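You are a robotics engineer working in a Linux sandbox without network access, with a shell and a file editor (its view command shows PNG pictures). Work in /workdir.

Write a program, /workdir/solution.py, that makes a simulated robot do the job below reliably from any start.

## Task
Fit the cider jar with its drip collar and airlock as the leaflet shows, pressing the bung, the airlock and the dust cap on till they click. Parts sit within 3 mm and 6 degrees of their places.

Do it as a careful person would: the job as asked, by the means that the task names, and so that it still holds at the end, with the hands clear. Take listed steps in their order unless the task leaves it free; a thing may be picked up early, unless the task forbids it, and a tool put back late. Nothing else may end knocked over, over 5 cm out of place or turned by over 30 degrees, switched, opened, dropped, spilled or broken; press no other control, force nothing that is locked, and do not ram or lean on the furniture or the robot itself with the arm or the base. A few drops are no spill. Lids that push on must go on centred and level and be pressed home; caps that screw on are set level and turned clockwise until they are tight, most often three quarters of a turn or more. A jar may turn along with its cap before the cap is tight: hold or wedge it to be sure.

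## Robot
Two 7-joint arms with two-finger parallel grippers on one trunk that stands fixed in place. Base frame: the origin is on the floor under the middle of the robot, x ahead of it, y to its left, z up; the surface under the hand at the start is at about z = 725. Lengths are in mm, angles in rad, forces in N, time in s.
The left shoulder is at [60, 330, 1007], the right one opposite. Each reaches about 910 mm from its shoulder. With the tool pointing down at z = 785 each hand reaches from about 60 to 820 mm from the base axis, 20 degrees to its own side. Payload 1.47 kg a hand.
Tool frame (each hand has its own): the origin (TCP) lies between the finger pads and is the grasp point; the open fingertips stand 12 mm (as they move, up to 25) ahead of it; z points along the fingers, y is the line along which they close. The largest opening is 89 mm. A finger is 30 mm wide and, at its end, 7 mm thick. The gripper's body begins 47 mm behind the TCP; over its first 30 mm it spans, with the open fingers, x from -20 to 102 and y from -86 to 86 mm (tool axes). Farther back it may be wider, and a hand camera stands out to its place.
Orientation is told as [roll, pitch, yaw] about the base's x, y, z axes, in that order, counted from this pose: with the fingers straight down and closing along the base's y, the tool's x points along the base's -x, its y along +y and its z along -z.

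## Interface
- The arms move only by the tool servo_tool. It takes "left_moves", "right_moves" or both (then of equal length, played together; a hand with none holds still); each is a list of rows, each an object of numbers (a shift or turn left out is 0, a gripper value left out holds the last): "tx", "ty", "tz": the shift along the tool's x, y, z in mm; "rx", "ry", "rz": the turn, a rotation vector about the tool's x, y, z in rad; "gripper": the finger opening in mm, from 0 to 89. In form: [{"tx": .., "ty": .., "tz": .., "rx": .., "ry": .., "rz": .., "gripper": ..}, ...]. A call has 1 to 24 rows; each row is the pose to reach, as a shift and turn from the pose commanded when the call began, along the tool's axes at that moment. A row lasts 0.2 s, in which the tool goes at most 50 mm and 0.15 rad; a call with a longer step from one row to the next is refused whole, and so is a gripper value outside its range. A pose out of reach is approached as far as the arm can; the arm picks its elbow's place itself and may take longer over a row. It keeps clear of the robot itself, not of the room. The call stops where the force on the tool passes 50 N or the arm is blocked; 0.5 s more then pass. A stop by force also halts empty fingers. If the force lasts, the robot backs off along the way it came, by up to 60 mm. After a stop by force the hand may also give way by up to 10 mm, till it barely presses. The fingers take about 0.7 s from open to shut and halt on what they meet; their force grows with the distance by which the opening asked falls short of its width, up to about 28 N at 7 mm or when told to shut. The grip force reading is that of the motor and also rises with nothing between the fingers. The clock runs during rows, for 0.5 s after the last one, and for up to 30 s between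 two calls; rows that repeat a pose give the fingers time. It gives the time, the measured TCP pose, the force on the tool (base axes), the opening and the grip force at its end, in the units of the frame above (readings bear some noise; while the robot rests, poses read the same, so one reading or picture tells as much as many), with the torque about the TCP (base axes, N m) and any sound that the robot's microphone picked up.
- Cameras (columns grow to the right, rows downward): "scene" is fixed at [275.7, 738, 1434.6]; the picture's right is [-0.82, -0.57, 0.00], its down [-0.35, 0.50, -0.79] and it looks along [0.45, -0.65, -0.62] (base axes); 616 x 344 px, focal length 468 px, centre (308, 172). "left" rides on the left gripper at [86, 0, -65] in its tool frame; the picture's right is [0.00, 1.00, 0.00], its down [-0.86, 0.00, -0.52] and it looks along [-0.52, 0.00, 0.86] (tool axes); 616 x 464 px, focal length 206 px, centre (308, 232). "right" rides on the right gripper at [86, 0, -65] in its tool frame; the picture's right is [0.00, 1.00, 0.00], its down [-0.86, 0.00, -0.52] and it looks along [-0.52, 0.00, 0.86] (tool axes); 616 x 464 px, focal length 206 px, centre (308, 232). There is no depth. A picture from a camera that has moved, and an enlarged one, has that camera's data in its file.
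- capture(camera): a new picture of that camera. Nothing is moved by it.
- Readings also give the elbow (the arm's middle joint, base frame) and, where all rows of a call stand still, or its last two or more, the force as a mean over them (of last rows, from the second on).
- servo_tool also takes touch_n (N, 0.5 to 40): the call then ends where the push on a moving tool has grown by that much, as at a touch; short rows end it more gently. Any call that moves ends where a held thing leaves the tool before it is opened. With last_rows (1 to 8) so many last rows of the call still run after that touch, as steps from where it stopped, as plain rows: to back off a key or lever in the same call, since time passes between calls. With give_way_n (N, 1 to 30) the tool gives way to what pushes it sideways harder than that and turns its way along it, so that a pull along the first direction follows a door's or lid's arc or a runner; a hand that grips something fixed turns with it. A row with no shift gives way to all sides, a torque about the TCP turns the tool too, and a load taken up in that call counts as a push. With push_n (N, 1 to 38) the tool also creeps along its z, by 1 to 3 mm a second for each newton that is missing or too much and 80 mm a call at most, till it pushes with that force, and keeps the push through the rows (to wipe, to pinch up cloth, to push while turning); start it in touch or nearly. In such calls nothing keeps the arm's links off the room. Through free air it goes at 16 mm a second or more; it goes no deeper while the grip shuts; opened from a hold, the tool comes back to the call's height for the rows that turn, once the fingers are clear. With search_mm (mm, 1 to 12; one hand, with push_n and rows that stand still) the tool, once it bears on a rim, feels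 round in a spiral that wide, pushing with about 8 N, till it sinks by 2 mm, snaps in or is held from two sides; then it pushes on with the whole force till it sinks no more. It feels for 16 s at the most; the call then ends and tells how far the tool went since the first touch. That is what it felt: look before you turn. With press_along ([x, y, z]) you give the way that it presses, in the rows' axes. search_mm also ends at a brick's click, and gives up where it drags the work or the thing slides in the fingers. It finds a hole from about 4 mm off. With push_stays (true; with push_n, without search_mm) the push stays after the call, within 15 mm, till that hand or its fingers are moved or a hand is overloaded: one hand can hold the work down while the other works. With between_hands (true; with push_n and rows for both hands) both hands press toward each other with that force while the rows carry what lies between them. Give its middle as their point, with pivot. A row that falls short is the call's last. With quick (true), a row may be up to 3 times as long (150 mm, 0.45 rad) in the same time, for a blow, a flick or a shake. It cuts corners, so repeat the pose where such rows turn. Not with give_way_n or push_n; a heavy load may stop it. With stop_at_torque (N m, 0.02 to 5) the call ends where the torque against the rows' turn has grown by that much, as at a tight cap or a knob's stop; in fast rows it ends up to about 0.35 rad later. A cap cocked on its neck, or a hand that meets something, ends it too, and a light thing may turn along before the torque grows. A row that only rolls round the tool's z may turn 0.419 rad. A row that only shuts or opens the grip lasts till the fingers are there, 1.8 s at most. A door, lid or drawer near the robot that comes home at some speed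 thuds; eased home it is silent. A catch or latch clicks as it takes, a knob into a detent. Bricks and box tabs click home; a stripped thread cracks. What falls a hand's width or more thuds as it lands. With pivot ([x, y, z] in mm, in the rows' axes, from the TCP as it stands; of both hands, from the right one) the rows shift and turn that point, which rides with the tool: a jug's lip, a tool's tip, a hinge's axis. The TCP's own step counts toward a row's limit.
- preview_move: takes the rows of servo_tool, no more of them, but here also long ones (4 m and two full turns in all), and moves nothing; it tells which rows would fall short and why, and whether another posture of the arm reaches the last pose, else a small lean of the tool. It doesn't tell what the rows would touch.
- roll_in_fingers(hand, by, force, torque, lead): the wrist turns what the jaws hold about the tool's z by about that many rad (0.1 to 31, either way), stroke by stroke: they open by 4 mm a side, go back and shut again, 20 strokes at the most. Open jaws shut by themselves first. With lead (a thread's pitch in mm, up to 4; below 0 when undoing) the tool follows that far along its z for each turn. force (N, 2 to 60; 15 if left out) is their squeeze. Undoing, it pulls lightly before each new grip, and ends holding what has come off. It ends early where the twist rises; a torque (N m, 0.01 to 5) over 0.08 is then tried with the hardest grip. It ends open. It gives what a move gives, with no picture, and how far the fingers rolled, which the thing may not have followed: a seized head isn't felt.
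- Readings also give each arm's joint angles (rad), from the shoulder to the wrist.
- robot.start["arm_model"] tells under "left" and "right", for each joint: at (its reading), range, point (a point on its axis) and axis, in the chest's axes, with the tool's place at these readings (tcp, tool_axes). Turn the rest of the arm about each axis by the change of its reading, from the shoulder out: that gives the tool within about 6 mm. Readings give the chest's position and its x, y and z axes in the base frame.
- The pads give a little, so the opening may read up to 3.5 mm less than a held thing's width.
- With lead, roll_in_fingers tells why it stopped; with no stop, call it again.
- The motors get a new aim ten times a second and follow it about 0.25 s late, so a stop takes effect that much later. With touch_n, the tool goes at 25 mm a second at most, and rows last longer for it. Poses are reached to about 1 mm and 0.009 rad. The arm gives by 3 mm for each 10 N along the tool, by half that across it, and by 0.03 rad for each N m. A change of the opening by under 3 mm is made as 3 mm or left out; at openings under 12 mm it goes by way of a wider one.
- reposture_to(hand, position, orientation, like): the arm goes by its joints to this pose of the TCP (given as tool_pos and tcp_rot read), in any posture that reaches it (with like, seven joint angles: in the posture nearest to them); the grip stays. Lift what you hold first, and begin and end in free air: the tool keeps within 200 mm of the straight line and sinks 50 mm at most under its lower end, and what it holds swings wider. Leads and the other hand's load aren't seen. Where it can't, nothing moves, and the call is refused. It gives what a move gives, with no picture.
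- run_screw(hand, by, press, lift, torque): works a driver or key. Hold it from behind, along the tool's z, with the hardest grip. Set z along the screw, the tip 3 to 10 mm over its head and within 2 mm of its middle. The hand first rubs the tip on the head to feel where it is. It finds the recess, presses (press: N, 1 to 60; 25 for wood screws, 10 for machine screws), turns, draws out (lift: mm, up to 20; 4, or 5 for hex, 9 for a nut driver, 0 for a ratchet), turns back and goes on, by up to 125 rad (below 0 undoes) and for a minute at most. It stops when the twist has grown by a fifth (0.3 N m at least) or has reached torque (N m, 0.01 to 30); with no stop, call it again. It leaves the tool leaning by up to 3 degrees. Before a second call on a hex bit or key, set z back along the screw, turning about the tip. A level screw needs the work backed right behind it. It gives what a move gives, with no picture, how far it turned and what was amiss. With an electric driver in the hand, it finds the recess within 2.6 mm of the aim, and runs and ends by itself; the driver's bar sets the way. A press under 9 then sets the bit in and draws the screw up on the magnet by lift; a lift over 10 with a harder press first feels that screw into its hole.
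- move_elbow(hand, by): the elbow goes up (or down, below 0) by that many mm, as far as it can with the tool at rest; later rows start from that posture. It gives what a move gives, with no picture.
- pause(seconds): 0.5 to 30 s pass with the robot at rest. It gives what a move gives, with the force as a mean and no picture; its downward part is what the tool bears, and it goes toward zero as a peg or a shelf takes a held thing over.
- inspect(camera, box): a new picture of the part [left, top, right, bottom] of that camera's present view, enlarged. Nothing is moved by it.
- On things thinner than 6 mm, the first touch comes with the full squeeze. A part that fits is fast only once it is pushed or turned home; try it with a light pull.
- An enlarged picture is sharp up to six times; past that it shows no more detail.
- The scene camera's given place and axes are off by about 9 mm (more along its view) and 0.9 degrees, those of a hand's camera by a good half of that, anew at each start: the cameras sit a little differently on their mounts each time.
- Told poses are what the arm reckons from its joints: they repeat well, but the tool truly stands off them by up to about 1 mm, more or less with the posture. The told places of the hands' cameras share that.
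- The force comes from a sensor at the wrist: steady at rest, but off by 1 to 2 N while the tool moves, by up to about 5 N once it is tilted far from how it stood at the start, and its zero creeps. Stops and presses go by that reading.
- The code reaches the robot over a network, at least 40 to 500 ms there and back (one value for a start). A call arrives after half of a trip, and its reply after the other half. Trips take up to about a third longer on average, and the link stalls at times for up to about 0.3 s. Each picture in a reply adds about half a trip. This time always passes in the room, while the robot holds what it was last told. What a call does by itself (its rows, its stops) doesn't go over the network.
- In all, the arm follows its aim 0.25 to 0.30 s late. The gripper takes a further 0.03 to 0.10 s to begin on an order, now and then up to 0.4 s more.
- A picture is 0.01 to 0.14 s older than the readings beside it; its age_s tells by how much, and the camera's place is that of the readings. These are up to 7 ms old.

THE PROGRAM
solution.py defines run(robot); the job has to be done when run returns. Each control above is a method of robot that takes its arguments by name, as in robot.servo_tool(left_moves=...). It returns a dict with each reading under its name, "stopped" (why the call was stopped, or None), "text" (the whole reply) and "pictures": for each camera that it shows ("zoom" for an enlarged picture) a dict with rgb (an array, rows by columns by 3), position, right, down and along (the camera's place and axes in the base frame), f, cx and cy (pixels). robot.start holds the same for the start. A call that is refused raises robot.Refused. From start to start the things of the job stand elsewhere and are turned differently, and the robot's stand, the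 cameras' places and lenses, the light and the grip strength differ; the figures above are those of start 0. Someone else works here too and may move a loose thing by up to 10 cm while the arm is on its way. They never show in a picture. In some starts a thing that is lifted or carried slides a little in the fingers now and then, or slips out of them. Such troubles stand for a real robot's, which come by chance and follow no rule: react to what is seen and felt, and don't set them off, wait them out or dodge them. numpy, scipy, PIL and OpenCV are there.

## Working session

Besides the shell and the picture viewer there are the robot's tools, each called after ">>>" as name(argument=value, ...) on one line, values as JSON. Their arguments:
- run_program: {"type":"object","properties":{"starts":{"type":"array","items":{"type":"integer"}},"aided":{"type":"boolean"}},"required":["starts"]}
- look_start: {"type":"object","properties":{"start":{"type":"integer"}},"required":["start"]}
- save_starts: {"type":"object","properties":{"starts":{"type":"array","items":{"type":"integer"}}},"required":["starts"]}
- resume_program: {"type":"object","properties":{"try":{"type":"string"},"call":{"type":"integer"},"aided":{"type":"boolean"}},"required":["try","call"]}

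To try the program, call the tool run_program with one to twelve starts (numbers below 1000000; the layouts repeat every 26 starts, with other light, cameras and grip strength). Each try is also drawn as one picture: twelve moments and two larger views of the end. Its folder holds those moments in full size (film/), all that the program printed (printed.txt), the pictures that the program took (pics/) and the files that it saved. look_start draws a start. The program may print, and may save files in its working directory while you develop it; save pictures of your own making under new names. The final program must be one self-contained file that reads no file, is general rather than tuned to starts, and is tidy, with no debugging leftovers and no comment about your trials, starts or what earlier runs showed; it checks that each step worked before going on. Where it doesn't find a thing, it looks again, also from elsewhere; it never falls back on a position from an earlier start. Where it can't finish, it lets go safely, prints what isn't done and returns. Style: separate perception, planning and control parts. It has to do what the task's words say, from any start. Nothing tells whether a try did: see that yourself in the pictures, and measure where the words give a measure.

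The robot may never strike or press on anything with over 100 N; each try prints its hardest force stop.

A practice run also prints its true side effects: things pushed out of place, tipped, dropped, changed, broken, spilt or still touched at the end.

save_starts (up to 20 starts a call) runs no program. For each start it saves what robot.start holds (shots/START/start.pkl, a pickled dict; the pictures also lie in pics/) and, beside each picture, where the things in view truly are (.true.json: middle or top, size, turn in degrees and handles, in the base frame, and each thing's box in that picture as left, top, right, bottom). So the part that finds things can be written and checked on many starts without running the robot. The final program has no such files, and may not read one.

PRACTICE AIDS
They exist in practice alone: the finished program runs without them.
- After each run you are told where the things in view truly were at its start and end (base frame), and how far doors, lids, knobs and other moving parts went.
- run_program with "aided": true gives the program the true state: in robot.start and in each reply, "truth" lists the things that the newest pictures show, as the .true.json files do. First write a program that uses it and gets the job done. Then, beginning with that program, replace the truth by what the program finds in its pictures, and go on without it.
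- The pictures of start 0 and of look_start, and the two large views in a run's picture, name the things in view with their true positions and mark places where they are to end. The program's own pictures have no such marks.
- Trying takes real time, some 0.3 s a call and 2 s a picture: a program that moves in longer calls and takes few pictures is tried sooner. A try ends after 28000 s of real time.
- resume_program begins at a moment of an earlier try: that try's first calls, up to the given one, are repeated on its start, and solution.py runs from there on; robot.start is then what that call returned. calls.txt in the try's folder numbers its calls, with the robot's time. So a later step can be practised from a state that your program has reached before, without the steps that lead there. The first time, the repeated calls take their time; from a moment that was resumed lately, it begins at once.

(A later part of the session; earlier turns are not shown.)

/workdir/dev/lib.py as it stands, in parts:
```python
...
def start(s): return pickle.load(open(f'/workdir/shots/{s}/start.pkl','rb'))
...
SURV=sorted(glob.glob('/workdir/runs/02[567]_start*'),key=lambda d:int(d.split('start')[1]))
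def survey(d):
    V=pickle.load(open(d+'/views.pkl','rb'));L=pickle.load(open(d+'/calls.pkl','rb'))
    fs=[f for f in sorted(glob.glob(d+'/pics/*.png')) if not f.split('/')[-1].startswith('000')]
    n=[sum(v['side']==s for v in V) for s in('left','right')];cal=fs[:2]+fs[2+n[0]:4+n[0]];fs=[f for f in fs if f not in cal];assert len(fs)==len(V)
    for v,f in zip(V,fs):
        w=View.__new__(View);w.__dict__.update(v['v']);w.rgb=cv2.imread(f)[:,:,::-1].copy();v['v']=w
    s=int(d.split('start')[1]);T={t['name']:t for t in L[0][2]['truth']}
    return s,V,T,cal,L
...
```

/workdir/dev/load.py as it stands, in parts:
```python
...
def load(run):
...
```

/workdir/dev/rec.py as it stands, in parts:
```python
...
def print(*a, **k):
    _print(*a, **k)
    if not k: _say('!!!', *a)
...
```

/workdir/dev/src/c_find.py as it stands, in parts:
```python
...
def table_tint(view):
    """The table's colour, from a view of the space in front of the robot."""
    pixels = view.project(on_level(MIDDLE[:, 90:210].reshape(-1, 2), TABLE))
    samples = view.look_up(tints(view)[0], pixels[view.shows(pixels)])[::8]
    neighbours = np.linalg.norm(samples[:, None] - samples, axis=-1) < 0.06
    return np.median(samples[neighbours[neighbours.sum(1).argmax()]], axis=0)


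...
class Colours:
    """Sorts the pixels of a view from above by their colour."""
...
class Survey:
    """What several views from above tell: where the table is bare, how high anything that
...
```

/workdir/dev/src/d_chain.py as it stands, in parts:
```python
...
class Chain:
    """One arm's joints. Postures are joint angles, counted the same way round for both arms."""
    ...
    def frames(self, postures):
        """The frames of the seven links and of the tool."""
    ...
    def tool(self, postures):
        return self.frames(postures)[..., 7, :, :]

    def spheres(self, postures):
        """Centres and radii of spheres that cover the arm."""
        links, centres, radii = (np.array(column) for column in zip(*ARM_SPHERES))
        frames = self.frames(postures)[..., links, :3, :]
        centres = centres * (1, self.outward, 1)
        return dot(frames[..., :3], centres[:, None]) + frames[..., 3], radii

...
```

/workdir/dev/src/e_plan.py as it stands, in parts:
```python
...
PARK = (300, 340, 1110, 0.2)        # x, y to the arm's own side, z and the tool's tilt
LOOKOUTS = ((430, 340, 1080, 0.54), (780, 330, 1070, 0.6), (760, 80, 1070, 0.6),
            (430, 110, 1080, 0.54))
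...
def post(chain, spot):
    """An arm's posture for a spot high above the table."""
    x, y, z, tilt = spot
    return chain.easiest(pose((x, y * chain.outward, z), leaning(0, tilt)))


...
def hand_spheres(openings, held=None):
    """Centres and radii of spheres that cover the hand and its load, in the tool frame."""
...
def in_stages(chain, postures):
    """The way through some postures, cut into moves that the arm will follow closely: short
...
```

```bash
cd /workdir; cat > dev/t44.py <<'EOF'
exec(open('/workdir/dev/lib.py').read())
S=[(int(d),start(int(d))) for d in os.listdir('/workdir/shots')]
for d in glob.glob('/workdir/runs/0[34]*_start*/calls.pkl'):
    s=int(d.split('start')[1].split('/')[0])
    if s not in [x[0] for x in S]: S.append((s,pickle.load(open(d,'rb'))[0][2]))
S.sort(key=lambda x:x[0])
pickle.dump([(s,{k:v for k,v in st.items() if k!='pictures'}) for s,st in S],open('/workdir/dev/starts.pkl','wb'))
for s,st in S:
    print(s,*[ '%s %s %s'%(np.array(st[k+'_joint angles']),np.array(st[k+'_tool_pos']).round(),np.array(st[k+'_tcp_rot']).round(1)) for k in('left','right')])
EOF
OMP_NUM_THREADS=1 python3 dev/t44.py | cut -c1-200 | awk 'NR<=30 || /^1048/'
```

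```text
0 [ 0.66 -0.38 -0.27  2.15 -0.1   1.36 -2.72] [ 412.  211. 1056.] [0. 0. 0.] [ 1.12 -0.51 -0.44  2.09 -0.21  1.52 -2.4 ] [ 358. -158. 1098.] [-0. -0.  0.]
1 [ 1.32 -0.72 -0.76  2.18 -0.47  1.54 -2.41] [ 392.  247. 1063.] [0. 0. 0.] [ 0.67 -0.11  0.07  1.87  0.01  1.39 -2.41] [ 391.  -31. 1071.] [0. 0. 0.]
2 [-1.5  -0.3   1.    1.77  0.26  1.54  2.62] [ 474.  460. 1111.] [-0.  0.  0.] [ 0.62 -0.18  0.07  1.85  0.01  1.47 -2.46] [ 387.  -58. 1099.] [0. 0. 0.]
3 [ 1.15 -0.78 -0.65  2.22 -0.44  1.58 -2.49] [ 371.  278. 1073.] [0. 0. 0.] [ 0.18  0.27  0.45  1.5  -0.12  1.39 -2.5 ] [ 526.  -37. 1044.] [0. 0. 0.]
4 [ 1.09 -0.54 -0.41  2.07 -0.21  1.57 -2.42] [ 352.  170. 1112.] [0. 0. 0.] [ 0.83 -0.25 -0.16  1.86 -0.04  1.53 -2.46] [ 381.  -91. 1120.] [0. 0. 0.]
5 [-0.89 -0.27  0.01  2.    0.    1.4   2.25] [ 314.  640. 1076.] [ 0.  0. -0.] [ 0.33  0.03  0.18  1.7  -0.01  1.41 -2.63] [ 486.  -93. 1073.] [0. 0. 0.]
6 [ 0.69 -0.23 -0.24  2.12 -0.06  1.25 -2.67] [ 435.  160. 1020.] [0. 0. 0.] [ 1.44 -0.43 -0.87  2.11 -0.33  1.33 -2.44] [ 430. -170. 1031.] [0. 0. 0.]
7 [ 1.06 -0.42 -0.38  2.02 -0.15  1.51 -2.42] [ 367.  135. 1104.] [ 0. -0.  0.] [ 1.36 -0.62 -0.79  2.13 -0.43  1.48 -2.42] [ 408. -219. 1061.] [ 0. -0.  0.]
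8 [ 1.12 -0.79 -0.58  2.09 -0.41  1.74 -2.53] [ 356.  296. 1124.] [ 0. -0.  0.] [ 0.46  0.05  0.15  1.52 -0.01  1.57 -2.53] [ 460.  -52. 1126.] [ 0. -0.  0.]
9 [ 1.2  -0.55 -0.72  2.23 -0.36  1.36 -2.5 ] [ 407.  220. 1031.] [0. 0. 0.] [ 1.26 -0.25 -0.71  2.01 -0.16  1.32 -2.54] [ 441. -140. 1044.] [0. 0. 0.]
10 [ 1.2  -0.61 -0.66  2.08 -0.36  1.57 -2.51] [ 395.  241. 1096.] [0. 0. 0.] [ 0.68 -0.2   0.    1.84  0.    1.5  -2.47] [ 385.  -70. 1111.] [0. 0. 0.]
11 [ 0.69 -0.25 -0.25  2.12 -0.06  1.27 -2.67] [ 432.  167. 1028.] [0. 0. 0.] [ 1.48 -0.41 -0.87  1.98 -0.31  1.45 -2.44] [ 433. -164. 1074.] [ 0. -0.  0.]
12 [-1.67 -0.3   1.34  1.93  0.3   1.29  2.71] [ 516.  417. 1022.] [0. 0. 0.] [ 0.47 -0.07  0.07  1.91  0.01  1.3  -2.6 ] [ 453.  -93. 1040.] [0. 0. 0.]
13 [ 1.11 -0.82 -0.6   2.17 -0.43  1.68 -2.52] [ 355.  296. 1102.] [ 0. -0.  0.] [ 0.65 -0.12  0.08  1.94  0.01  1.33 -2.42] [ 390.  -34. 1050.] [0. 0. 0.]
14 [ 1.04 -0.34 -0.56  2.08 -0.18  1.35 -2.59] [ 427.  178. 1052.] [ 0. -0.  0.] [ 1.02 -0.42 -0.35  2.   -0.14  1.53 -2.44] [ 365. -139. 1112.] [0. 0. 0.]
15 [ 0.89 -0.58 -0.3   2.08 -0.16  1.63 -2.51] [ 338.  197. 1128.] [0. 0. 0.] [ 1.48 -0.41 -0.87  1.99 -0.31  1.43 -2.44] [ 433. -163. 1068.] [ 0. -0.  0.]
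16 [ 1.46 -0.68 -0.83  2.12 -0.48  1.53 -2.37] [ 407.  221. 1066.] [ 0. -0.  0.] [ 1.47 -0.29 -0.89  2.05 -0.24  1.29 -2.48] [ 442. -139. 1028.] [0. 0. 0.]
17 [ 0.68 -0.29 -0.26  2.13 -0.08  1.3  -2.68] [ 426.  181. 1038.] [0. 0. 0.] [ 1.39 -0.57 -0.8   2.08 -0.4   1.49 -2.43] [ 414. -207. 1069.] [ 0.  0. -0.]
18 [ 0.69 -0.27 -0.24  2.02 -0.07  1.38 -2.68] [ 430.  170. 1067.] [0. 0. 0.] [ 1.37 -0.62 -0.76  2.04 -0.41  1.57 -2.43] [ 405. -224. 1094.] [0. 0. 0.]
19 [ 0.69 -0.26 -0.24  1.99 -0.06  1.41 -2.68] [ 431.  168. 1076.] [0. 0. 0.] [ 1.07 -0.44 -0.39  1.99 -0.16  1.56 -2.42] [ 364. -144. 1118.] [0. 0. 0.]
20 [ 0.85 -0.65 -0.47  2.19 -0.28  1.55 -2.67] [ 370.  279. 1088.] [0. 0. 0.] [ 0.18  0.12  0.39  1.47 -0.04  1.57 -2.58] [ 493.  -74. 1121.] [0. 0. 0.]
21 [ 0.67 -0.25 -0.03  1.85 -0.01  1.54 -2.5 ] [ 380.   94. 1124.] [0. 0. 0.] [ 1.11 -0.68 -0.43  2.09 -0.26  1.68 -2.4 ] [ 330. -210. 1129.] [0. 0. 0.]
22 [ 0.69 -0.26 -0.25  2.08 -0.06  1.31 -2.67] [ 432.  166. 1044.] [0. 0. 0.] [ 1.48 -0.41 -0.87  1.98 -0.32  1.44 -2.44] [ 433. -165. 1072.] [-0.  0. -0.]
23 [ 0.93 -0.5  -0.3   2.12 -0.14  1.5  -2.48] [ 355.  164. 1095.] [0. 0. 0.] [ 1.44 -0.44 -0.87  2.13 -0.34  1.32 -2.44] [ 429. -174. 1026.] [0. 0. 0.]
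24 [ 1.45 -0.81 -0.77  2.09 -0.53  1.68 -2.34] [ 388.  253. 1095.] [ 0. -0.  0.] [ 0.79 -0.14 -0.27  1.96 -0.04  1.32 -2.61] [ 447. -121. 1049.] [0. 0. 0.]
25 [ 1.46 -0.61 -0.88  2.18 -0.46  1.4  -2.37] [ 416.  204. 1030.] [0. 0. 0.] [ 0.83 -0.25 -0.16  1.84 -0.04  1.55 -2.47] [ 381.  -92. 1127.] [0. 0. 0.]
26 [ 1.06 -0.44 -0.38  2.   -0.16  1.55 -2.43] [ 364.  145. 1117.] [-0.  0.  0.] [ 1.42 -0.55 -0.85  2.14 -0.41  1.4  -2.41] [ 419. -196. 1039.] [-0.  0. -0.]
52 [ 0.66 -0.37 -0.28  2.22 -0.1   1.28 -2.71] [ 414.  208. 1026.] [0. 0. 0.] [ 1.45 -0.34 -0.89  2.09 -0.28  1.28 -2.46] [ 437. -151. 1021.] [0. 0. 0.]
53 [ 0.78 -0.62 -0.58  2.28 -0.33  1.41 -2.8 ] [ 394.  325. 1041.] [0. 0. 0.] [ 0.47  0.12  0.2   1.44 -0.02  1.59 -2.48] [ 462.  -27. 1129.] [ 0. -0.  0.]
54 [ 1.35 -0.82 -0.71  2.09 -0.5   1.71 -2.39] [ 375.  272. 1105.] [0. 0. 0.] [ 0.75 -0.23 -0.07  1.97 -0.02  1.4  -2.46] [ 384.  -76. 1076.] [-0.  0.  0.]
1048 [-1.07 -0.68  0.78  2.24  0.47  1.44  2.66] [ 411.  341. 1034.] [-0.  0.  0.] [ 1.48 -0.22 -0.69  1.82 -0.14  1.49 -2.32] [ 388.  -54. 1104.] [0. 0. 0.]
```

```bash
cd /workdir; cat dev/m.py; python3 dev/m.py runs/042_start1048/film/{02_6s,06_11s,11_12s}.png runs/042_start1048/pics/000_right.png
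```

```text
import sys,cv2,numpy as np
ims=[cv2.resize(cv2.imread(f),(616,464)) for f in sys.argv[1:]]
n=2 if len(ims)<=4 else 3
while len(ims)%n: ims.append(ims[0]*0)
cv2.imwrite('/workdir/dev/a.png',np.vstack([np.hstack(ims[i:i+n]) for i in range(0,len(ims),n)]))
```

View /workdir/dev/a.png

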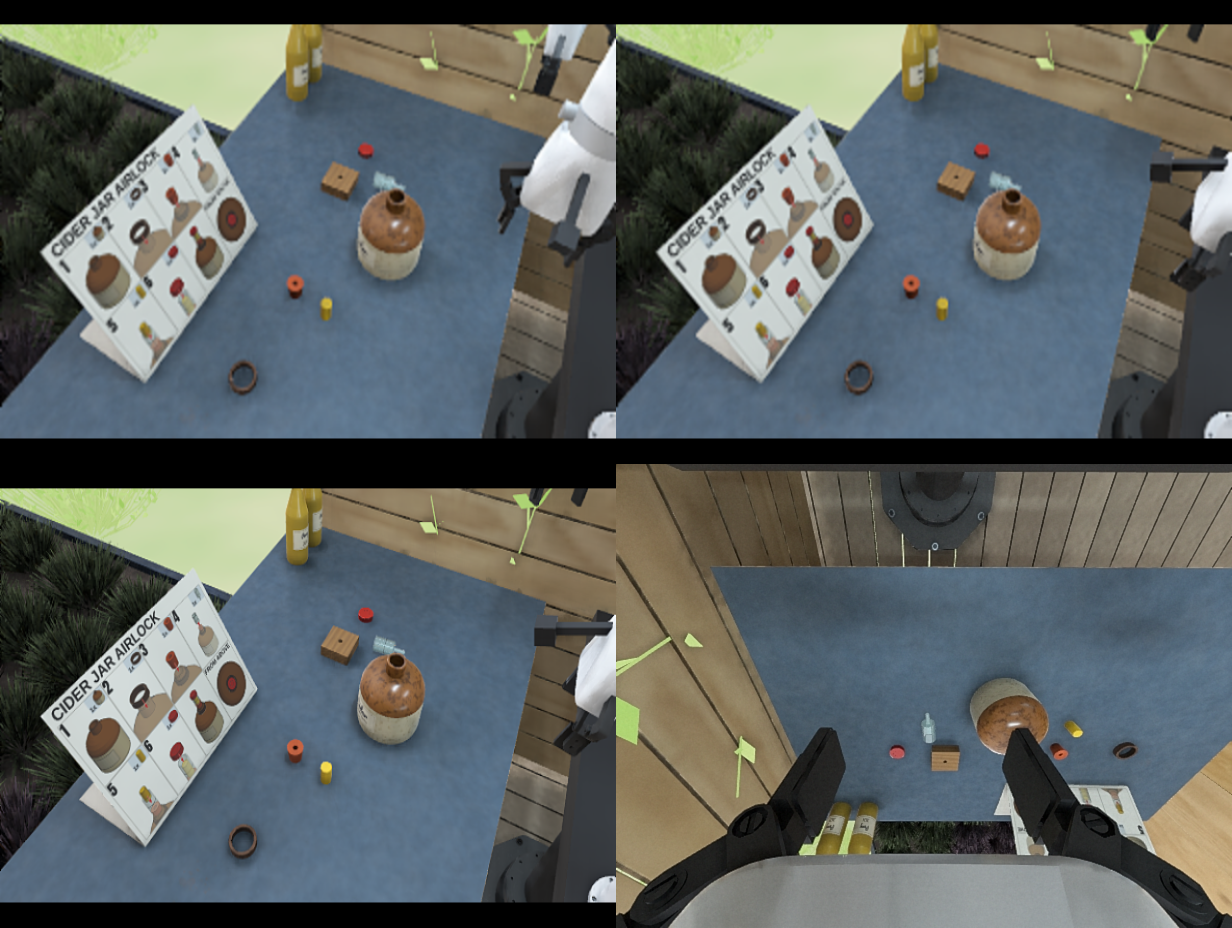

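```bash
cd /workdir; cat > dev/t45.py <<'EOF'
exec(open('/workdir/dev/lib.py').read())
S=dict(pickle.load(open('/workdir/dev/starts.pkl','rb')))
st=S[1048]
print(st['text'])
for side in('left','right'):
    c=Chain(st['arm_model'][side],st['chest position']);q=np.array(st[side+'_joint angles'])*c.signs
    g=post(c,PARK);print(side,c.shoulder,q,g)
    for p in [q]+in_stages(c,[q,g]):
        F=c.frames(p);print('  ',p,'elbow',F[3,:3,3],'wrist',F[4,:3,3],'tool',F[7,:3,3])
    for L in LOOKOUTS:
        p=post(c,L);F=c.frames(p);print(' L',p,'elbow',F[3,:3,3],'wrist',F[4,:3,3],'tool',F[7,:3,3])
EOF
OMP_NUM_THREADS=1 python3 dev/t45.py | cut -c1-220; cat shots/1048/pics/000_scene.json | head -c 900
```

```text
time_s: 0.0
left_tool_pos: [411.2, 340.7, 1034.3]
left_tcp_rot: [-0.002, 0.0, 0.002]
left_contact_force: [0.0, 0.0, 0.0]
left_wrist_torque: [0.0, 0.0, 0.0]
left_gripper_width: 88.7
left_grip_force: 0.0
left_joint angles: [-1.072, -0.681, 0.784, 2.241, 0.466, 1.436, 2.663]
left_elbow: [17.9, 176.0, 1258.1]
right_tool_pos: [387.8, -53.9, 1104.4]
right_tcp_rot: [0.0, 0.0, 0.0]
right_contact_force: [0.0, 0.0, 0.0]
right_wrist_torque: [0.0, 0.0, 0.0]
right_gripper_width: 88.7
right_grip_force: 0.1
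right_joint angles: [1.482, -0.216, -0.686, 1.819, -0.136, 1.492, -2.323]
right_elbow: [91.0, -356.0, 1302.0]
chest position: [-0.1, -0.1, 1007.3]
chest axes: [[1.0, 0.0004, 0.0], [-0.0004, 1.0, 0.0], [0.0, 0.0, 1.0]]
left [  59.9  329.9 1007.3] [ 1.07 -0.68 -0.78  2.24 -0.47  1.44 -2.66] [ 0.04 -0.97  0.01  2.41 -0.    1.5   0.04]
   [ 1.07 -0.68 -0.78  2.24 -0.47  1.44 -2.66] elbow [  18.03  175.54 1258.35] wrist [ 343.41  305.59 1281.37] tool [ 411.18  340.61 1034.46]
   [ 0.81 -0.75 -0.59  2.28 -0.35  1.45 -1.99] elbow [ -34.87  187.33 1250.81] wrist [ 296.66  288.67 1306.79] tool [ 380.26  332.05 1066.14]
   [ 0.56 -0.83 -0.39  2.33 -0.23  1.47 -1.31] elbow [ -84.9   216.64 1241.42] wrist [ 248.17  288.52 1326.34] tool [ 348.96  329.01 1091.85]
   [ 0.3  -0.9  -0.19  2.37 -0.12  1.49 -0.63] elbow [-126.05  262.57 1229.77] wrist [ 205.51  305.66 1337.11] tool [ 320.84  332.29 1107.39]
   [ 0.04 -0.97  0.01  2.41 -0.    1.5   0.04] elbow [-152.65  322.03 1215.55] wrist [ 176.51  336.73 1336.99] tool [ 300.  340. 1110.]
 L [ 0.03 -0.8   0.01  2.58 -0.02  0.82  0.04] elbow [-113.07  325.15 1249.51] wrist [ 237.88  336.73 1252.82] tool [ 430.  340. 1080.]
 L [-0.09  0.42  0.12  1.44 -0.07  0.69  0.04] elbow [ 227.46  320.62 1253.15] wrist [ 577.87  326.73 1230.98] tool [ 780.  330. 1070.]
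 L [-0.35  0.55 -0.07  1.22  0.35  0.84 -0.56] elbow [ 244.75  258.78 1229.51] wrist [ 567.36  120.32 1237.48] tool [ 760.   80. 1070.]
 L [-0.53 -0.5  -0.12  2.36  0.34  0.87 -0.82] elbow [ -24.28  372.3  1289.65] wrist [ 258.41  165.43 1265.12] tool [ 430.  110. 1080.]
right [  59.9 -330.1 1007.3] [ 1.48 -0.22 -0.69  1.82 -0.14  1.49 -2.32] [-0.04 -0.97 -0.01  2.41  0.    1.5  -0.04]
   [ 1.48 -0.22 -0.69  1.82 -0.14  1.49 -2.32] elbow [  90.97 -356.08 1302.2 ] wrist [ 336.17 -109.6  1351.61] tool [ 387.92  -54.1  1104.57]
   [ 0.97 -0.47 -0.46  2.02 -0.09  1.5  -1.56] elbow [  28.49 -417.9  1289.98] wrist [ 327.58 -247.32 1359.  ] tool [ 388.96 -176.72 1118.1 ]
   [ 0.47 -0.72 -0.23  2.22 -0.04  1.5  -0.8 ] elbow [ -72.99 -410.81 1261.13] wrist [ 254.06 -328.34 1358.83] tool [ 350.75 -272.75 1125.71]
   [-0.04 -0.97 -0.01  2.41  0.    1.5  -0.04] elbow [-152.65 -322.08 1215.54] wrist [ 176.51 -336.73 1336.99] tool [ 300. -340. 1110.]
 L [-0.03 -0.8  -0.    2.58  0.02  0.82 -0.04] elbow [-113.07 -325.2  1249.5 ] wrist [ 237.88 -336.73 1252.82] tool [ 430. -340. 1080.]
 L [-0.09  0.42  0.12  1.44 -0.07  0.69  0.04] elbow [ 227.46 -339.38 1253.15] wrist [ 577.87 -333.27 1230.98] tool [ 780. -330. 1070.]
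 L [ 0.35  0.55  0.07  1.22 -0.35  0.84  0.56] elbow [ 244.78 -258.83 1229.44] wrist [ 567.36 -120.32 1237.48] tool [ 760.  -80. 1070.]
 L [ 0.53 -0.5   0.12  2.36 -0.34  0.87  0.82] elbow [ -24.27 -372.32 1289.68] wrist [ 258.41 -165.43 1265.12] tool [ 430. -110. 1080.]
{"position": [457.4, 875.8, 1573.0], "right": [-0.8882, -0.4594, 0.0], "down": [-0.3407, 0.6587, -0.6708], "along": [0.3082, -0.5958, -0.7416], "f": 452.0, "cx": 308.0, "cy": 172.0, "age_s": 0.097}
```

```bash
cd /workdir; cat > dev/t46.py <<'EOF'
exec(open('/workdir/dev/lib.py').read())
S=dict(pickle.load(open('/workdir/dev/starts.pkl','rb')))
edges={}
for d in SURV:
    s,V,T,cal,L=survey(d)
    views=[v['v'] for v in V if v['v'].f<250][:8]
    if s%26 in edges or len(views)<4: continue
    try:
        tint={};so=[]
        for v in V:
            if v['v'].f>250: continue
            tint.setdefault(v['side'],table_tint(v['v']));so.append(Colours(v['v'],tint[v['side']]))
        sv=Survey(so);edges[s%26]=(sv.low,sv.high)
    except Exception as e: print(s,e)
pickle.dump(edges,open('/workdir/dev/edges.pkl','wb'))
for k in sorted(edges): print(k,*edges[k])
EOF
OMP_NUM_THREADS=1 python3 dev/t46.py
```

```text
0 [ 200. -595.] [1075.  705.]
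1 [ 250. -500.] [1125.  800.]
2 [ 250. -495.] [1130.  805.]
3 [ 300. -465.] [1150.  850.]
4 [ 200. -595.] [1075.  700.]
5 [ 200. -460.] [1075.  850.]
6 [ 245. -645.] [1125.  650.]
7 [ 250. -545.] [1125.  750.]
8 [ 295. -455.] [1150.  850.]
9 [ 250. -545.] [1125.  750.]
10 [ 200. -460.] [1075.  845.]
11 [ 250. -600.] [1125.  700.]
12 [ 245. -460.] [1125.  850.]
13 [ 200. -550.] [1075.  750.]
14 [ 200. -500.] [1075.  795.]
15 [ 250. -595.] [1125.  705.]
16 [ 300. -595.] [1150.  705.]
17 [ 250. -550.] [1125.  750.]
18 [ 200. -595.] [1080.  700.]
19 [ 200. -695.] [1075.  600.]
20 [ 200. -545.] [1075.  755.]
21 [ 200. -645.] [1075.  655.]
22 [ 200. -545.] [1075.  755.]
23 [ 200. -495.] [1075.  805.]
24 [ 250. -545.] [1125.  750.]
25 [ 200. -545.] [1080.  750.]
```

```bash
cd /workdir; cat > dev/t47.py <<'EOF'
exec(open('/workdir/dev/lib.py').read())
S=dict(pickle.load(open('/workdir/dev/starts.pkl','rb')));E=pickle.load(open('/workdir/dev/edges.pkl','rb'))
def ext(c,qs):
    C,r=c.spheres(np.array(qs));T=c.tool(np.array(qs));h,hr=hand_spheres([89.]);H=h@T[:,:3,:3].transpose(0,2,1)+T[:,None,:3,3]
    return np.maximum((C[...,1]*c.outward+r).max(-1),(H[...,1]*c.outward+hr).max(-1))
rows=[]
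for s,st in S.items():
  for side in('left','right'):
    c=Chain(st['arm_model'][side],st['chest position']);q=np.array(st[side+'_joint angles'])*c.signs;g=post(c,PARK)
    e=abs(E[s%26][side=='left'][1]);x=ext(c,np.linspace(q,g,30));m=q*(0,1,0,1,0,1,0.5);x2=ext(c,np.vstack([np.linspace(q,m,20),np.linspace(m,g,20)]))
    rows.append((x.max()-e,s,side,e,x[0],x.max(),x2.max()))
for r in sorted(rows)[::-1][:25]: print(*[round(v) if not isinstance(v,str) else v for v in r])
print('two-leg beyond start/park', max(r[6]-max(r[4],440) for r in rows))
c=Chain(st['arm_model']['right'],st['chest position'])
P=[post(c,x) for x in (PARK,*LOOKOUTS)]
print(ext(c,P))
for i in range(5): print([round(ext(c,np.linspace(P[i],P[j],30)).max()) for j in range(5)])
EOF
OMP_NUM_THREADS=1 python3 dev/t47.py
```

```text
79 1048 right 455 454 534 464
68 75 right 495 527 563 529
68 23 right 495 532 563 533
63 66 right 500 528 563 530
42 59 right 545 579 587 579
38 7 right 545 573 583 573
31 64 right 460 453 491 454
31 60 right 455 446 486 449
30 58 right 645 675 675 675
29 215 right 545 557 574 558
28 161 right 460 448 488 450
27 61 right 545 550 572 551
27 17 right 550 562 577 562
25 14 right 500 505 525 505
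23 107 right 465 448 488 450
20 10 right 460 439 480 445
17 62 right 460 437 477 445
15 22 right 545 522 560 524
9 74 right 545 513 554 515
4 8 right 455 412 459 445
3 12 right 460 424 463 445
2 57 right 460 422 462 445
-7 5 right 460 417 453 445
-8 54 right 495 446 487 449
-13 18 right 595 572 582 572
two-leg beyond start/park 10.276753025324297
[443.68 443.68 454.31 387.33 476.5 ]
[444, 444, 454, 452, 483]
[444, 444, 454, 450, 479]
[454, 454, 454, 454, 477]
[452, 450, 454, 387, 477]
[483, 479, 477, 477, 477]
```

```bash
cd /workdir; ls runs/042_start1041/pics | grep png | tail -22 | tr '\n' ' '; grep -n -E 'inspect|capture' runs/042_start1041/calls.txt | tail -18; cat dev/t29.py
```

```text
215_zoom.png 236_zoom.png 242_zoom.png 245_zoom.png 247_zoom.png 252_zoom.png 255_zoom.png 256_zoom.png 258_zoom.png 260_zoom.png 268_zoom.png 273_zoom.png 281_zoom.png 283_zoom.png 288_zoom.png 292_zoom.png 293_zoom.png 295_zoom.png 297_zoom.png 303_zoom.png 308_zoom.png 327_zoom.png 213:213 303.5 s inspect
217:217 308.1 s inspect
220:220 311.7 s inspect
221:221 312.1 s inspect
223:223 314.7 s inspect
225:225 316.5 s inspect
232:232 327.4 s inspect
237:237 336.1 s inspect
244:244 351.4 s inspect
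246:246 356.5 s inspect
250:250 361.1 s inspect
254:254 365.6 s inspect
255:255 366.0 s inspect
257:257 369.7 s inspect
259:259 371.3 s inspect
265:265 379.8 s inspect
269:269 385.0 s inspect
287:287 409.3 s inspect
exec(open('/workdir/dev/lib.py').read())
for d in sorted(sum((glob.glob('runs/'+p) for p in sys.argv[1:]),[])):
    try: L=pickle.load(open(d+'/calls.pkl','rb'));tr=open(d+'/trace.txt').read().split('\n')
    except Exception: continue
    out=[];last=None;on=False
    for i,(n,k,r) in enumerate(L):
        T={t['name']:np.array(t['centre'],float) for t in r.get('truth',[])}
        if 'float' in T and 'airlock' in T and T['float'][2]>900 and np.linalg.norm((T['float']-T['airlock'])[:2])<8:
            e=tuple((T['float']-T['airlock']).round(1))
            if e!=last: out.append('%d:%s'%(i,' '.join('%g'%x for x in e)))
            last=e
    print(d[5:],*out[-7:],sep=' | ')
    for l in tr:
        if 'recognise_on_jar float' in l: print('      ',l[:150])
```

```bash
cd /workdir; python3 dev/m.py runs/042_start1041/pics/{255,256,258,260,268,293}_zoom.png
```

```text
(no output)
```

View /workdir/dev/a.png

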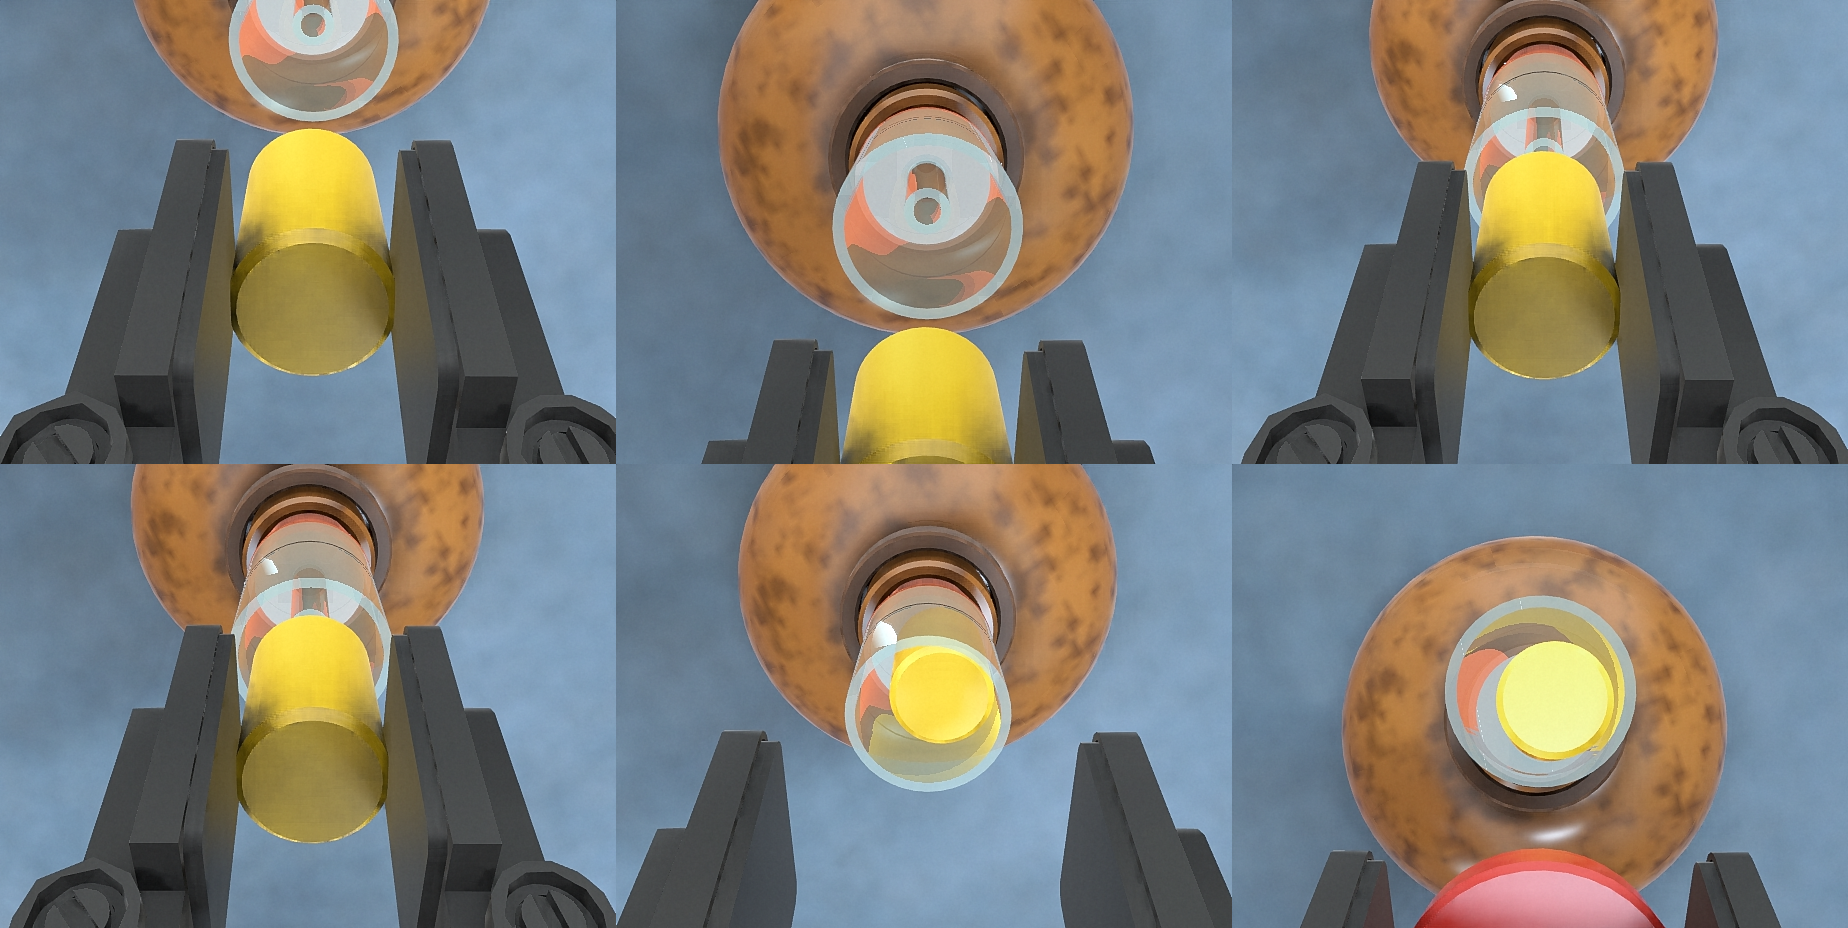

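```bash
cd /workdir; OMP_NUM_THREADS=1 python3 dev/t29.py '03[4-9]*' '04[01]*' | grep -v recognise | cut -c1-200
```

```text
036_start10 | 1444:-1 0 10 | 1446:-1 -1 10 | 1448:-1 -1 11 | 1452:0 -1 11 | 1455:-1 -1 10 | 1456:0 -1 10 | 1458:-1 -1 11
036_start7
037_start64 | 216:-1 1 72 | 218:-1 0 68 | 220:0 0 65 | 222:0 0 37 | 223:-1 0 10
037_start65 | 178:1 0 10 | 223:1 -1 10 | 224:1 0 10 | 227:1 -1 10 | 230:1 0 10 | 231:1 -1 10 | 233:1 0 10
037_start66 | 300:1 0 10 | 303:0 0 10 | 305:1 -1 11 | 308:0 0 10 | 309:1 0 10 | 328:0 0 10 | 330:1 0 10
037_start67
037_start68 | 186:0 0 75 | 188:0 0 69 | 190:0 0 66 | 192:0 0 38 | 193:0 0 11
037_start69 | 195:0 0 66 | 196:0 0 37 | 197:0 0 10 | 279:0 1 10 | 282:0 0 10 | 283:0 1 10 | 288:0 0 10
037_start70 | 218:0 0 64 | 220:1 0 36 | 221:1 0 10 | 267:0 0 10 | 269:1 0 10 | 271:0 0 10 | 272:1 0 10
037_start71 | 227:-1 1 37 | 228:-2 2 10 | 275:-2 1 10 | 276:-1 2 10 | 277:-2 1 10 | 278:-1 2 10 | 289:-2 2 10
037_start72 | 222:0 1 73 | 224:0 0 69 | 226:0 0 66 | 227:0 0 65 | 228:1 0 38 | 229:1 1 10
037_start73 | 205:0 1 10 | 247:0 0 10 | 248:0 1 10 | 250:0 0 10 | 252:0 1 10 | 254:0 0 10 | 256:0 1 10
037_start74 | 207:0 0 64 | 209:1 0 36 | 210:1 -1 10 | 253:1 0 10 | 254:1 -1 10 | 259:1 0 10 | 261:1 -1 10
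037_start75 | 413:1 0 65 | 415:1 0 37 | 416:1 1 10 | 452:0 1 10 | 453:1 1 10 | 454:0 1 10 | 455:1 1 10
039_start52 | 222:1 0 74 | 224:0 0 69 | 226:0 1 65 | 228:0 1 37 | 229:1 1 10
039_start54 | 183:0 0 66 | 185:0 0 38 | 186:0 0 10 | 244:0 -1 10 | 247:0 0 10 | 249:0 -1 10 | 250:0 0 10
039_start55 | 235:-1 0 10 | 236:-1 1 10 | 237:-1 0 10 | 238:-1 1 10 | 239:-1 0 10 | 240:-1 1 10 | 241:-1 0 10
039_start56 | 226:1 0 10 | 253:0 0 10 | 254:1 0 10 | 265:0 0 10 | 266:1 0 10 | 268:0 0 10 | 269:1 0 10
039_start58 | 182:1 0 66 | 184:1 0 38 | 185:1 -1 10 | 233:0 -1 10 | 236:1 -1 10 | 240:0 -1 10 | 242:1 -1 10
039_start60 | 189:1 0 65 | 191:0 0 37 | 192:0 0 10 | 237:1 0 10 | 238:0 0 10 | 239:1 0 10 | 240:0 0 10
039_start63 | 263:0 0 73 | 265:0 1 68 | 267:0 1 65 | 269:0 0 38 | 270:0 0 10
039_start66 | 228:-1 0 73 | 230:0 0 68 | 232:-1 0 65 | 234:0 0 37 | 235:-1 0 10
039_start67 | 257:-1 0 72 | 259:0 0 69 | 261:0 0 65 | 263:0 0 37 | 264:0 0 10 | 318:0 1 10 | 319:0 0 10
039_start68 | 191:0 0 73 | 193:0 0 69 | 195:0 1 65 | 197:0 1 39 | 198:-1 0 10
039_start71 | 188:0 1 65 | 190:0 1 38 | 191:0 1 10 | 239:1 1 10 | 240:0 0 10 | 242:1 1 10 | 249:0 1 10
039_start75 | 186:2 0 10 | 211:1 0 10 | 212:2 0 10 | 228:1 0 10 | 230:2 0 10 | 231:1 0 10 | 234:2 0 10
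040_start53 | 380:0 1 125 | 381:1 0 85 | 384:0 1 73 | 386:0 1 69 | 388:0 0 65 | 390:1 0 37 | 391:1 -1 10
040_start57
040_start59
040_start61
040_start62 | 358:0 0 73 | 360:1 1 69 | 362:1 0 66 | 364:0 1 37 | 365:0 -1 10
040_start64 | 416:1 -1 105 | 417:0 -1 85 | 420:0 0 73 | 422:0 0 68 | 424:0 -1 65 | 426:0 0 38 | 427:0 -1 10
040_start65 | 571:1 0 10 | 586:1 1 10 | 587:1 0 10 | 602:1 1 10 | 603:1 0 10 | 721:1 1 10 | 722:1 0 10
040_start69
040_start70
040_start72
040_start73 | 455:3 2 112 | 456:3 1 85 | 459:0 -1 73 | 461:0 0 69 | 463:0 0 65 | 465:0 0 38 | 466:0 0 10
040_start74
041_start52 | 462:0 0 73 | 464:0 0 69 | 466:1 1 66 | 468:1 1 37 | 469:1 0 10
041_start54 | 428:0 -1 85 | 430:0 0 85 | 431:0 0 73 | 433:0 -1 68 | 435:0 0 66 | 437:0 -1 37 | 438:0 0 10
041_start55 | 515:2 1 125 | 516:3 1 84 | 519:-1 1 74 | 521:-1 1 70 | 523:-1 1 66 | 525:-1 1 39 | 526:-1 -1 10
041_start56 | 433:0 0 73 | 435:0 0 69 | 437:1 0 65 | 439:1 0 37 | 440:1 0 10 | 596:0 0 10 | 597:1 0 10
041_start58 | 494:1 0 74 | 496:1 1 70 | 498:-1 0 66 | 500:0 -1 37 | 501:0 0 10 | 649:-1 0 10 | 650:0 0 10
041_start59 | 392:1 0 85 | 393:1 0 84 | 395:0 0 73 | 397:0 0 69 | 399:0 0 65 | 401:0 0 38 | 402:-1 0 10
041_start60 | 451:4 2 118 | 452:1 0 85 | 455:0 -1 74 | 457:0 0 68 | 459:0 0 66 | 461:0 0 37 | 462:2 0 10
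041_start61
041_start63 | 398:1 0 84 | 400:1 -1 85 | 401:0 1 74 | 403:0 0 70 | 405:0 0 65 | 407:0 0 37 | 408:0 0 10
041_start66
041_start71 | 426:-1 1 36 | 427:-1 1 10 | 525:-1 0 10 | 526:0 1 10 | 531:-1 0 10 | 532:0 1 10 | 537:-1 1 10
041_start72
```

```bash
cd /workdir; sed -n 250,270p runs/042_start1041/calls.txt; echo; grep -n -A16 'lower' runs/039_start52/trace.txt | sed -n '/^.*lower/,$p' | tail -62 | head -24 | cut -c1-160; sed -n 222,235p runs/039_start52/calls.txt; tail -5 runs/039_start52/calls.txt; python3 -c "
import pickle
L=pickle.load(open('/workdir/runs/039_start52/calls.pkl','rb'));print(len(L))
for i in range(222,236): print(i,L[i][0],str(L[i][1])[:100],L[i][2].get('time_s'))"
```

```text
250 361.1 s inspect
251 363.1 s reposture_to
252 364.5 s reposture_to
253 365.5 s reposture_to
254 365.6 s inspect
255 366.0 s inspect
256 369.5 s servo_tool
257 369.7 s inspect
258 371.2 s servo_tool
259 371.3 s inspect
260 373.1 s servo_tool
261 374.4 s servo_tool
262 376.6 s servo_tool
263 377.8 s servo_tool
264 379.6 s servo_tool
265 379.8 s inspect
266 381.6 s servo_tool
267 383.2 s reposture_to
268 384.9 s reposture_to
269 385.0 s inspect
270 386.9 s servo_tool

60-108       nudge [-0.22  0.14 -1.5 ] [-0.2 -1.2  0. ] at [676.67  97.92 920.1 ] F [-0.57  0.85 15.38]
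61-109       nudge [-0.34  0.27 -1.5 ] [-1.5 -2.4  0.6] at [676.47  97.92 920.1 ] F [ 0.3   0.07 16.29]
62-110       nudge [-0.14  0.09 -1.5 ] [-0.2 -4.2  0. ] at [676.57  98.02 919.9 ] F [-0.22  0.04 18.21]
63-111       nudge [-0.13  0.04 -0.6 ] [ 1.5 -2.4  0.6] at [676.67  98.02 919.9 ] F [-0.18  0.02 18.33]
64-112       nudge [-0.12  0.04 -0.6 ] [ 1.6 -2.4  0.6] at [676.47  97.93 918.7 ] F [-0.13  0.14 18.8 ]
65-113       nudge [-0.11  0.06 -0.6 ] [-3.3  1.8  1.2] at [676.57  98.02 918.  ] F [-0.25 -0.25 18.34]
66-114       nudge [-0.14 -0.02 -0.6 ] [ 2.2 -0.   0. ] at [676.57  98.02 917.9 ] F [-0.21 -0.16 18.28]
67-115       nudge [-0.13 -0.   -0.6 ] [ 2.2 -0.   0. ] at [676.67  98.02 917.6 ] F [-0.4  -0.04 18.49]
--
117:179 lower right  t=301 real 469
118-180       nudge [0. 0. 0.]  at [655.21  92.28 978.07] F [-0.5  -0.1  -0.52]
119-182       nudge [-0.18 -0.13 -1.5 ] [ 2.  -1.2 -1.8] at [655.41  91.78 946.57] F [-0.44 -0.14  2.69]
120-183       nudge [-0.28 -0.16 -1.5 ] [ 2.  -3.6 -1.8] at [655.11  91.58 946.57] F [1.28 1.13 3.57]
121-184       nudge [ 0.1   0.12 -1.5 ] [ 1.9 -3.6 -1. ] at [655.31  91.68 946.47] F [-0.71 -0.18  6.11]
122-185       nudge [-0.34 -0.17 -1.5 ] [ 3.1 -4.8 -0.6] at [655.22  91.58 946.57] F [0.92 0.95 6.78]
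123-186       nudge [ 0.02  0.08 -1.5 ] [-2.3 -2.4 -0.7] at [655.12  91.48 946.48] F [0.68 1.04 8.68]
124-187       nudge [-0.03  0.1  -1.5 ] [-2.2 -4.8 -1.1] at [655.21  91.78 946.48] F [1.17 1.37 9.48]
125-188       nudge [ 0.07  0.17 -1.5 ] [ 2.1 -2.4  2.3] at [655.41  91.68 946.47] F [ 0.85  0.86 11.48]
126-189       nudge [ 0.    0.06 -1.5 ] [ 3.  -1.2  0.1] at [655.31  91.68 946.47] F [ 0.77  0.   12.66]
127-190       nudge [-0.01 -0.13 -1.5 ] [ 0.6 -1.2 -0.2] at [655.12  91.68 946.37] F [ 0.22 -0.54 14.69]
128-191       nudge [-0.03 -0.17 -0.6 ] [-0.5 -3.6 -1. ] at [655.22  91.58 946.37] F [-0.1   0.3  14.88]
129-192       nudge [-0.1   0.01 -0.6 ] [-0.9 -3.7 -2.3] at [655.22  91.68 946.38] F [-0.11  0.69 15.85]
130-193       nudge [-0.1  0.1 -0.6] [ 0.  -3.6 -0. ] at [655.31  91.68 946.37] F [ 0.18 -0.59 16.71]
131-194       nudge [-0.03 -0.18 -0.6 ] [ 0.7 -2.4 -0.7] at [655.71  91.68 946.47] F [ 0.79  0.62 16.7 ]
222 379.8 s servo_tool
223 380.2 s inspect
224 382.3 s servo_tool
225 382.7 s inspect
226 384.8 s servo_tool
227 386.3 s servo_tool
228 390.4 s servo_tool
229 391.9 s servo_tool
230 393.2 s servo_tool
231 395.3 s servo_tool
232 395.7 s inspect
233 398.8 s reposture_to
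234 400.7 s reposture_to
235 403.2 s reposture_to
288 492.9 s servo_tool
289 493.2 s inspect
290 495.7 s reposture_to
291 497.6 s reposture_to
292 499.5 s reposture_to
293
222 servo_tool {'left_moves': [{'tx': 3.3270021586720113, 'ty': -0.13838014465920878, 'tz': 2.8121136394556174, 'rx 379.8
223 inspect {'camera': 'left', 'box': [226, 207, 396, 335]} None
224 servo_tool {'left_moves': [{'tx': -0.8952322478884867, 'ty': 0.18381199024292982, 'tz': 2.4240786127361957, 'rx 382.3
225 inspect {'camera': 'left', 'box': [226, 207, 396, 335]} None
226 servo_tool {'left_moves': [{'tx': -0.33397571837065243, 'ty': -0.301099128748632, 'tz': 1.9279050353927119, 'rx 384.8
227 servo_tool {'left_moves': [{'tx': 0.0, 'ty': 0.0, 'tz': 0.0, 'rx': 0.0, 'ry': 0.0, 'rz': 0.0}, {'tx': 0.0, 'ty' 386.3
228 servo_tool {'left_moves': [{'tx': -0.4924404029842922, 'ty': 0.002571917270496929, 'tz': 1.8911920783804783, 'r 390.4
229 servo_tool {'left_moves': [{'gripper': 28.0}]} 391.9
230 servo_tool {'left_moves': [{'gripper': 39.0}]} 393.2
231 servo_tool {'left_moves': [{'tx': 3.4663048037782005, 'ty': 5.648861815643613e-06, 'tz': -13.312104259833717, ' 395.3
232 inspect {'camera': 'left', 'box': [236, 186, 388, 300]} None
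233 reposture_to {'hand': 'left', 'position': [502.3538899032125, 258.7144216684855, 1152.0657191829303], 'orientatio 398.8
234 reposture_to {'hand': 'left', 'position': [299.9999999997581, 339.9999999999876, 1110.0000000002312], 'orientatio 400.7
235 reposture_to {'hand': 'right', 'position': [392.04245410562623, -263.24287840240714, 1101.0864903058352], 'orient 403.2
```

```bash
cd /workdir; sed -n 208,238p runs/042_start1041/calls.txt; for i in 260 268; do cat runs/042_start1041/pics/${i}_zoom.json; echo; done
```

```text
208 292.7 s inspect
209 297.4 s servo_tool
210 299.0 s reposture_to
211 299.1 s inspect
212 303.3 s servo_tool
213 303.5 s inspect
214 304.9 s servo_tool
215 306.0 s servo_tool
216 308.0 s servo_tool
217 308.1 s inspect
218 310.3 s reposture_to
219 311.6 s reposture_to
220 311.7 s inspect
221 312.1 s inspect
222 314.6 s servo_tool
223 314.7 s inspect
224 316.4 s servo_tool
225 316.5 s inspect
226 318.4 s servo_tool
227 319.7 s servo_tool
228 323.3 s servo_tool
229 324.4 s servo_tool
230 325.4 s servo_tool
231 327.2 s servo_tool
232 327.4 s inspect
233 330.1 s reposture_to
234 331.8 s reposture_to
235 334.3 s reposture_to
236 336.0 s reposture_to
237 336.1 s inspect
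238 341.6 s reposture_to
{"position": [711.3, 184.0, 1110.6], "right": [-0.389, -0.9212, 0.0046], "down": [-0.8826, 0.3741, 0.2846], "along": [-0.2639, 0.1066, -0.9587], "f": 669.5, "cx": 309.6, "cy": 103.8, "age_s": 0.034}
{"position": [711.4, 183.1, 1135.2], "right": [-0.3832, -0.9237, -0.0042], "down": [-0.885, 0.3658, 0.2878], "along": [-0.2643, 0.114, -0.9577], "f": 778.3, "cx": 309.9, "cy": 196.2, "age_s": 0.021}
```

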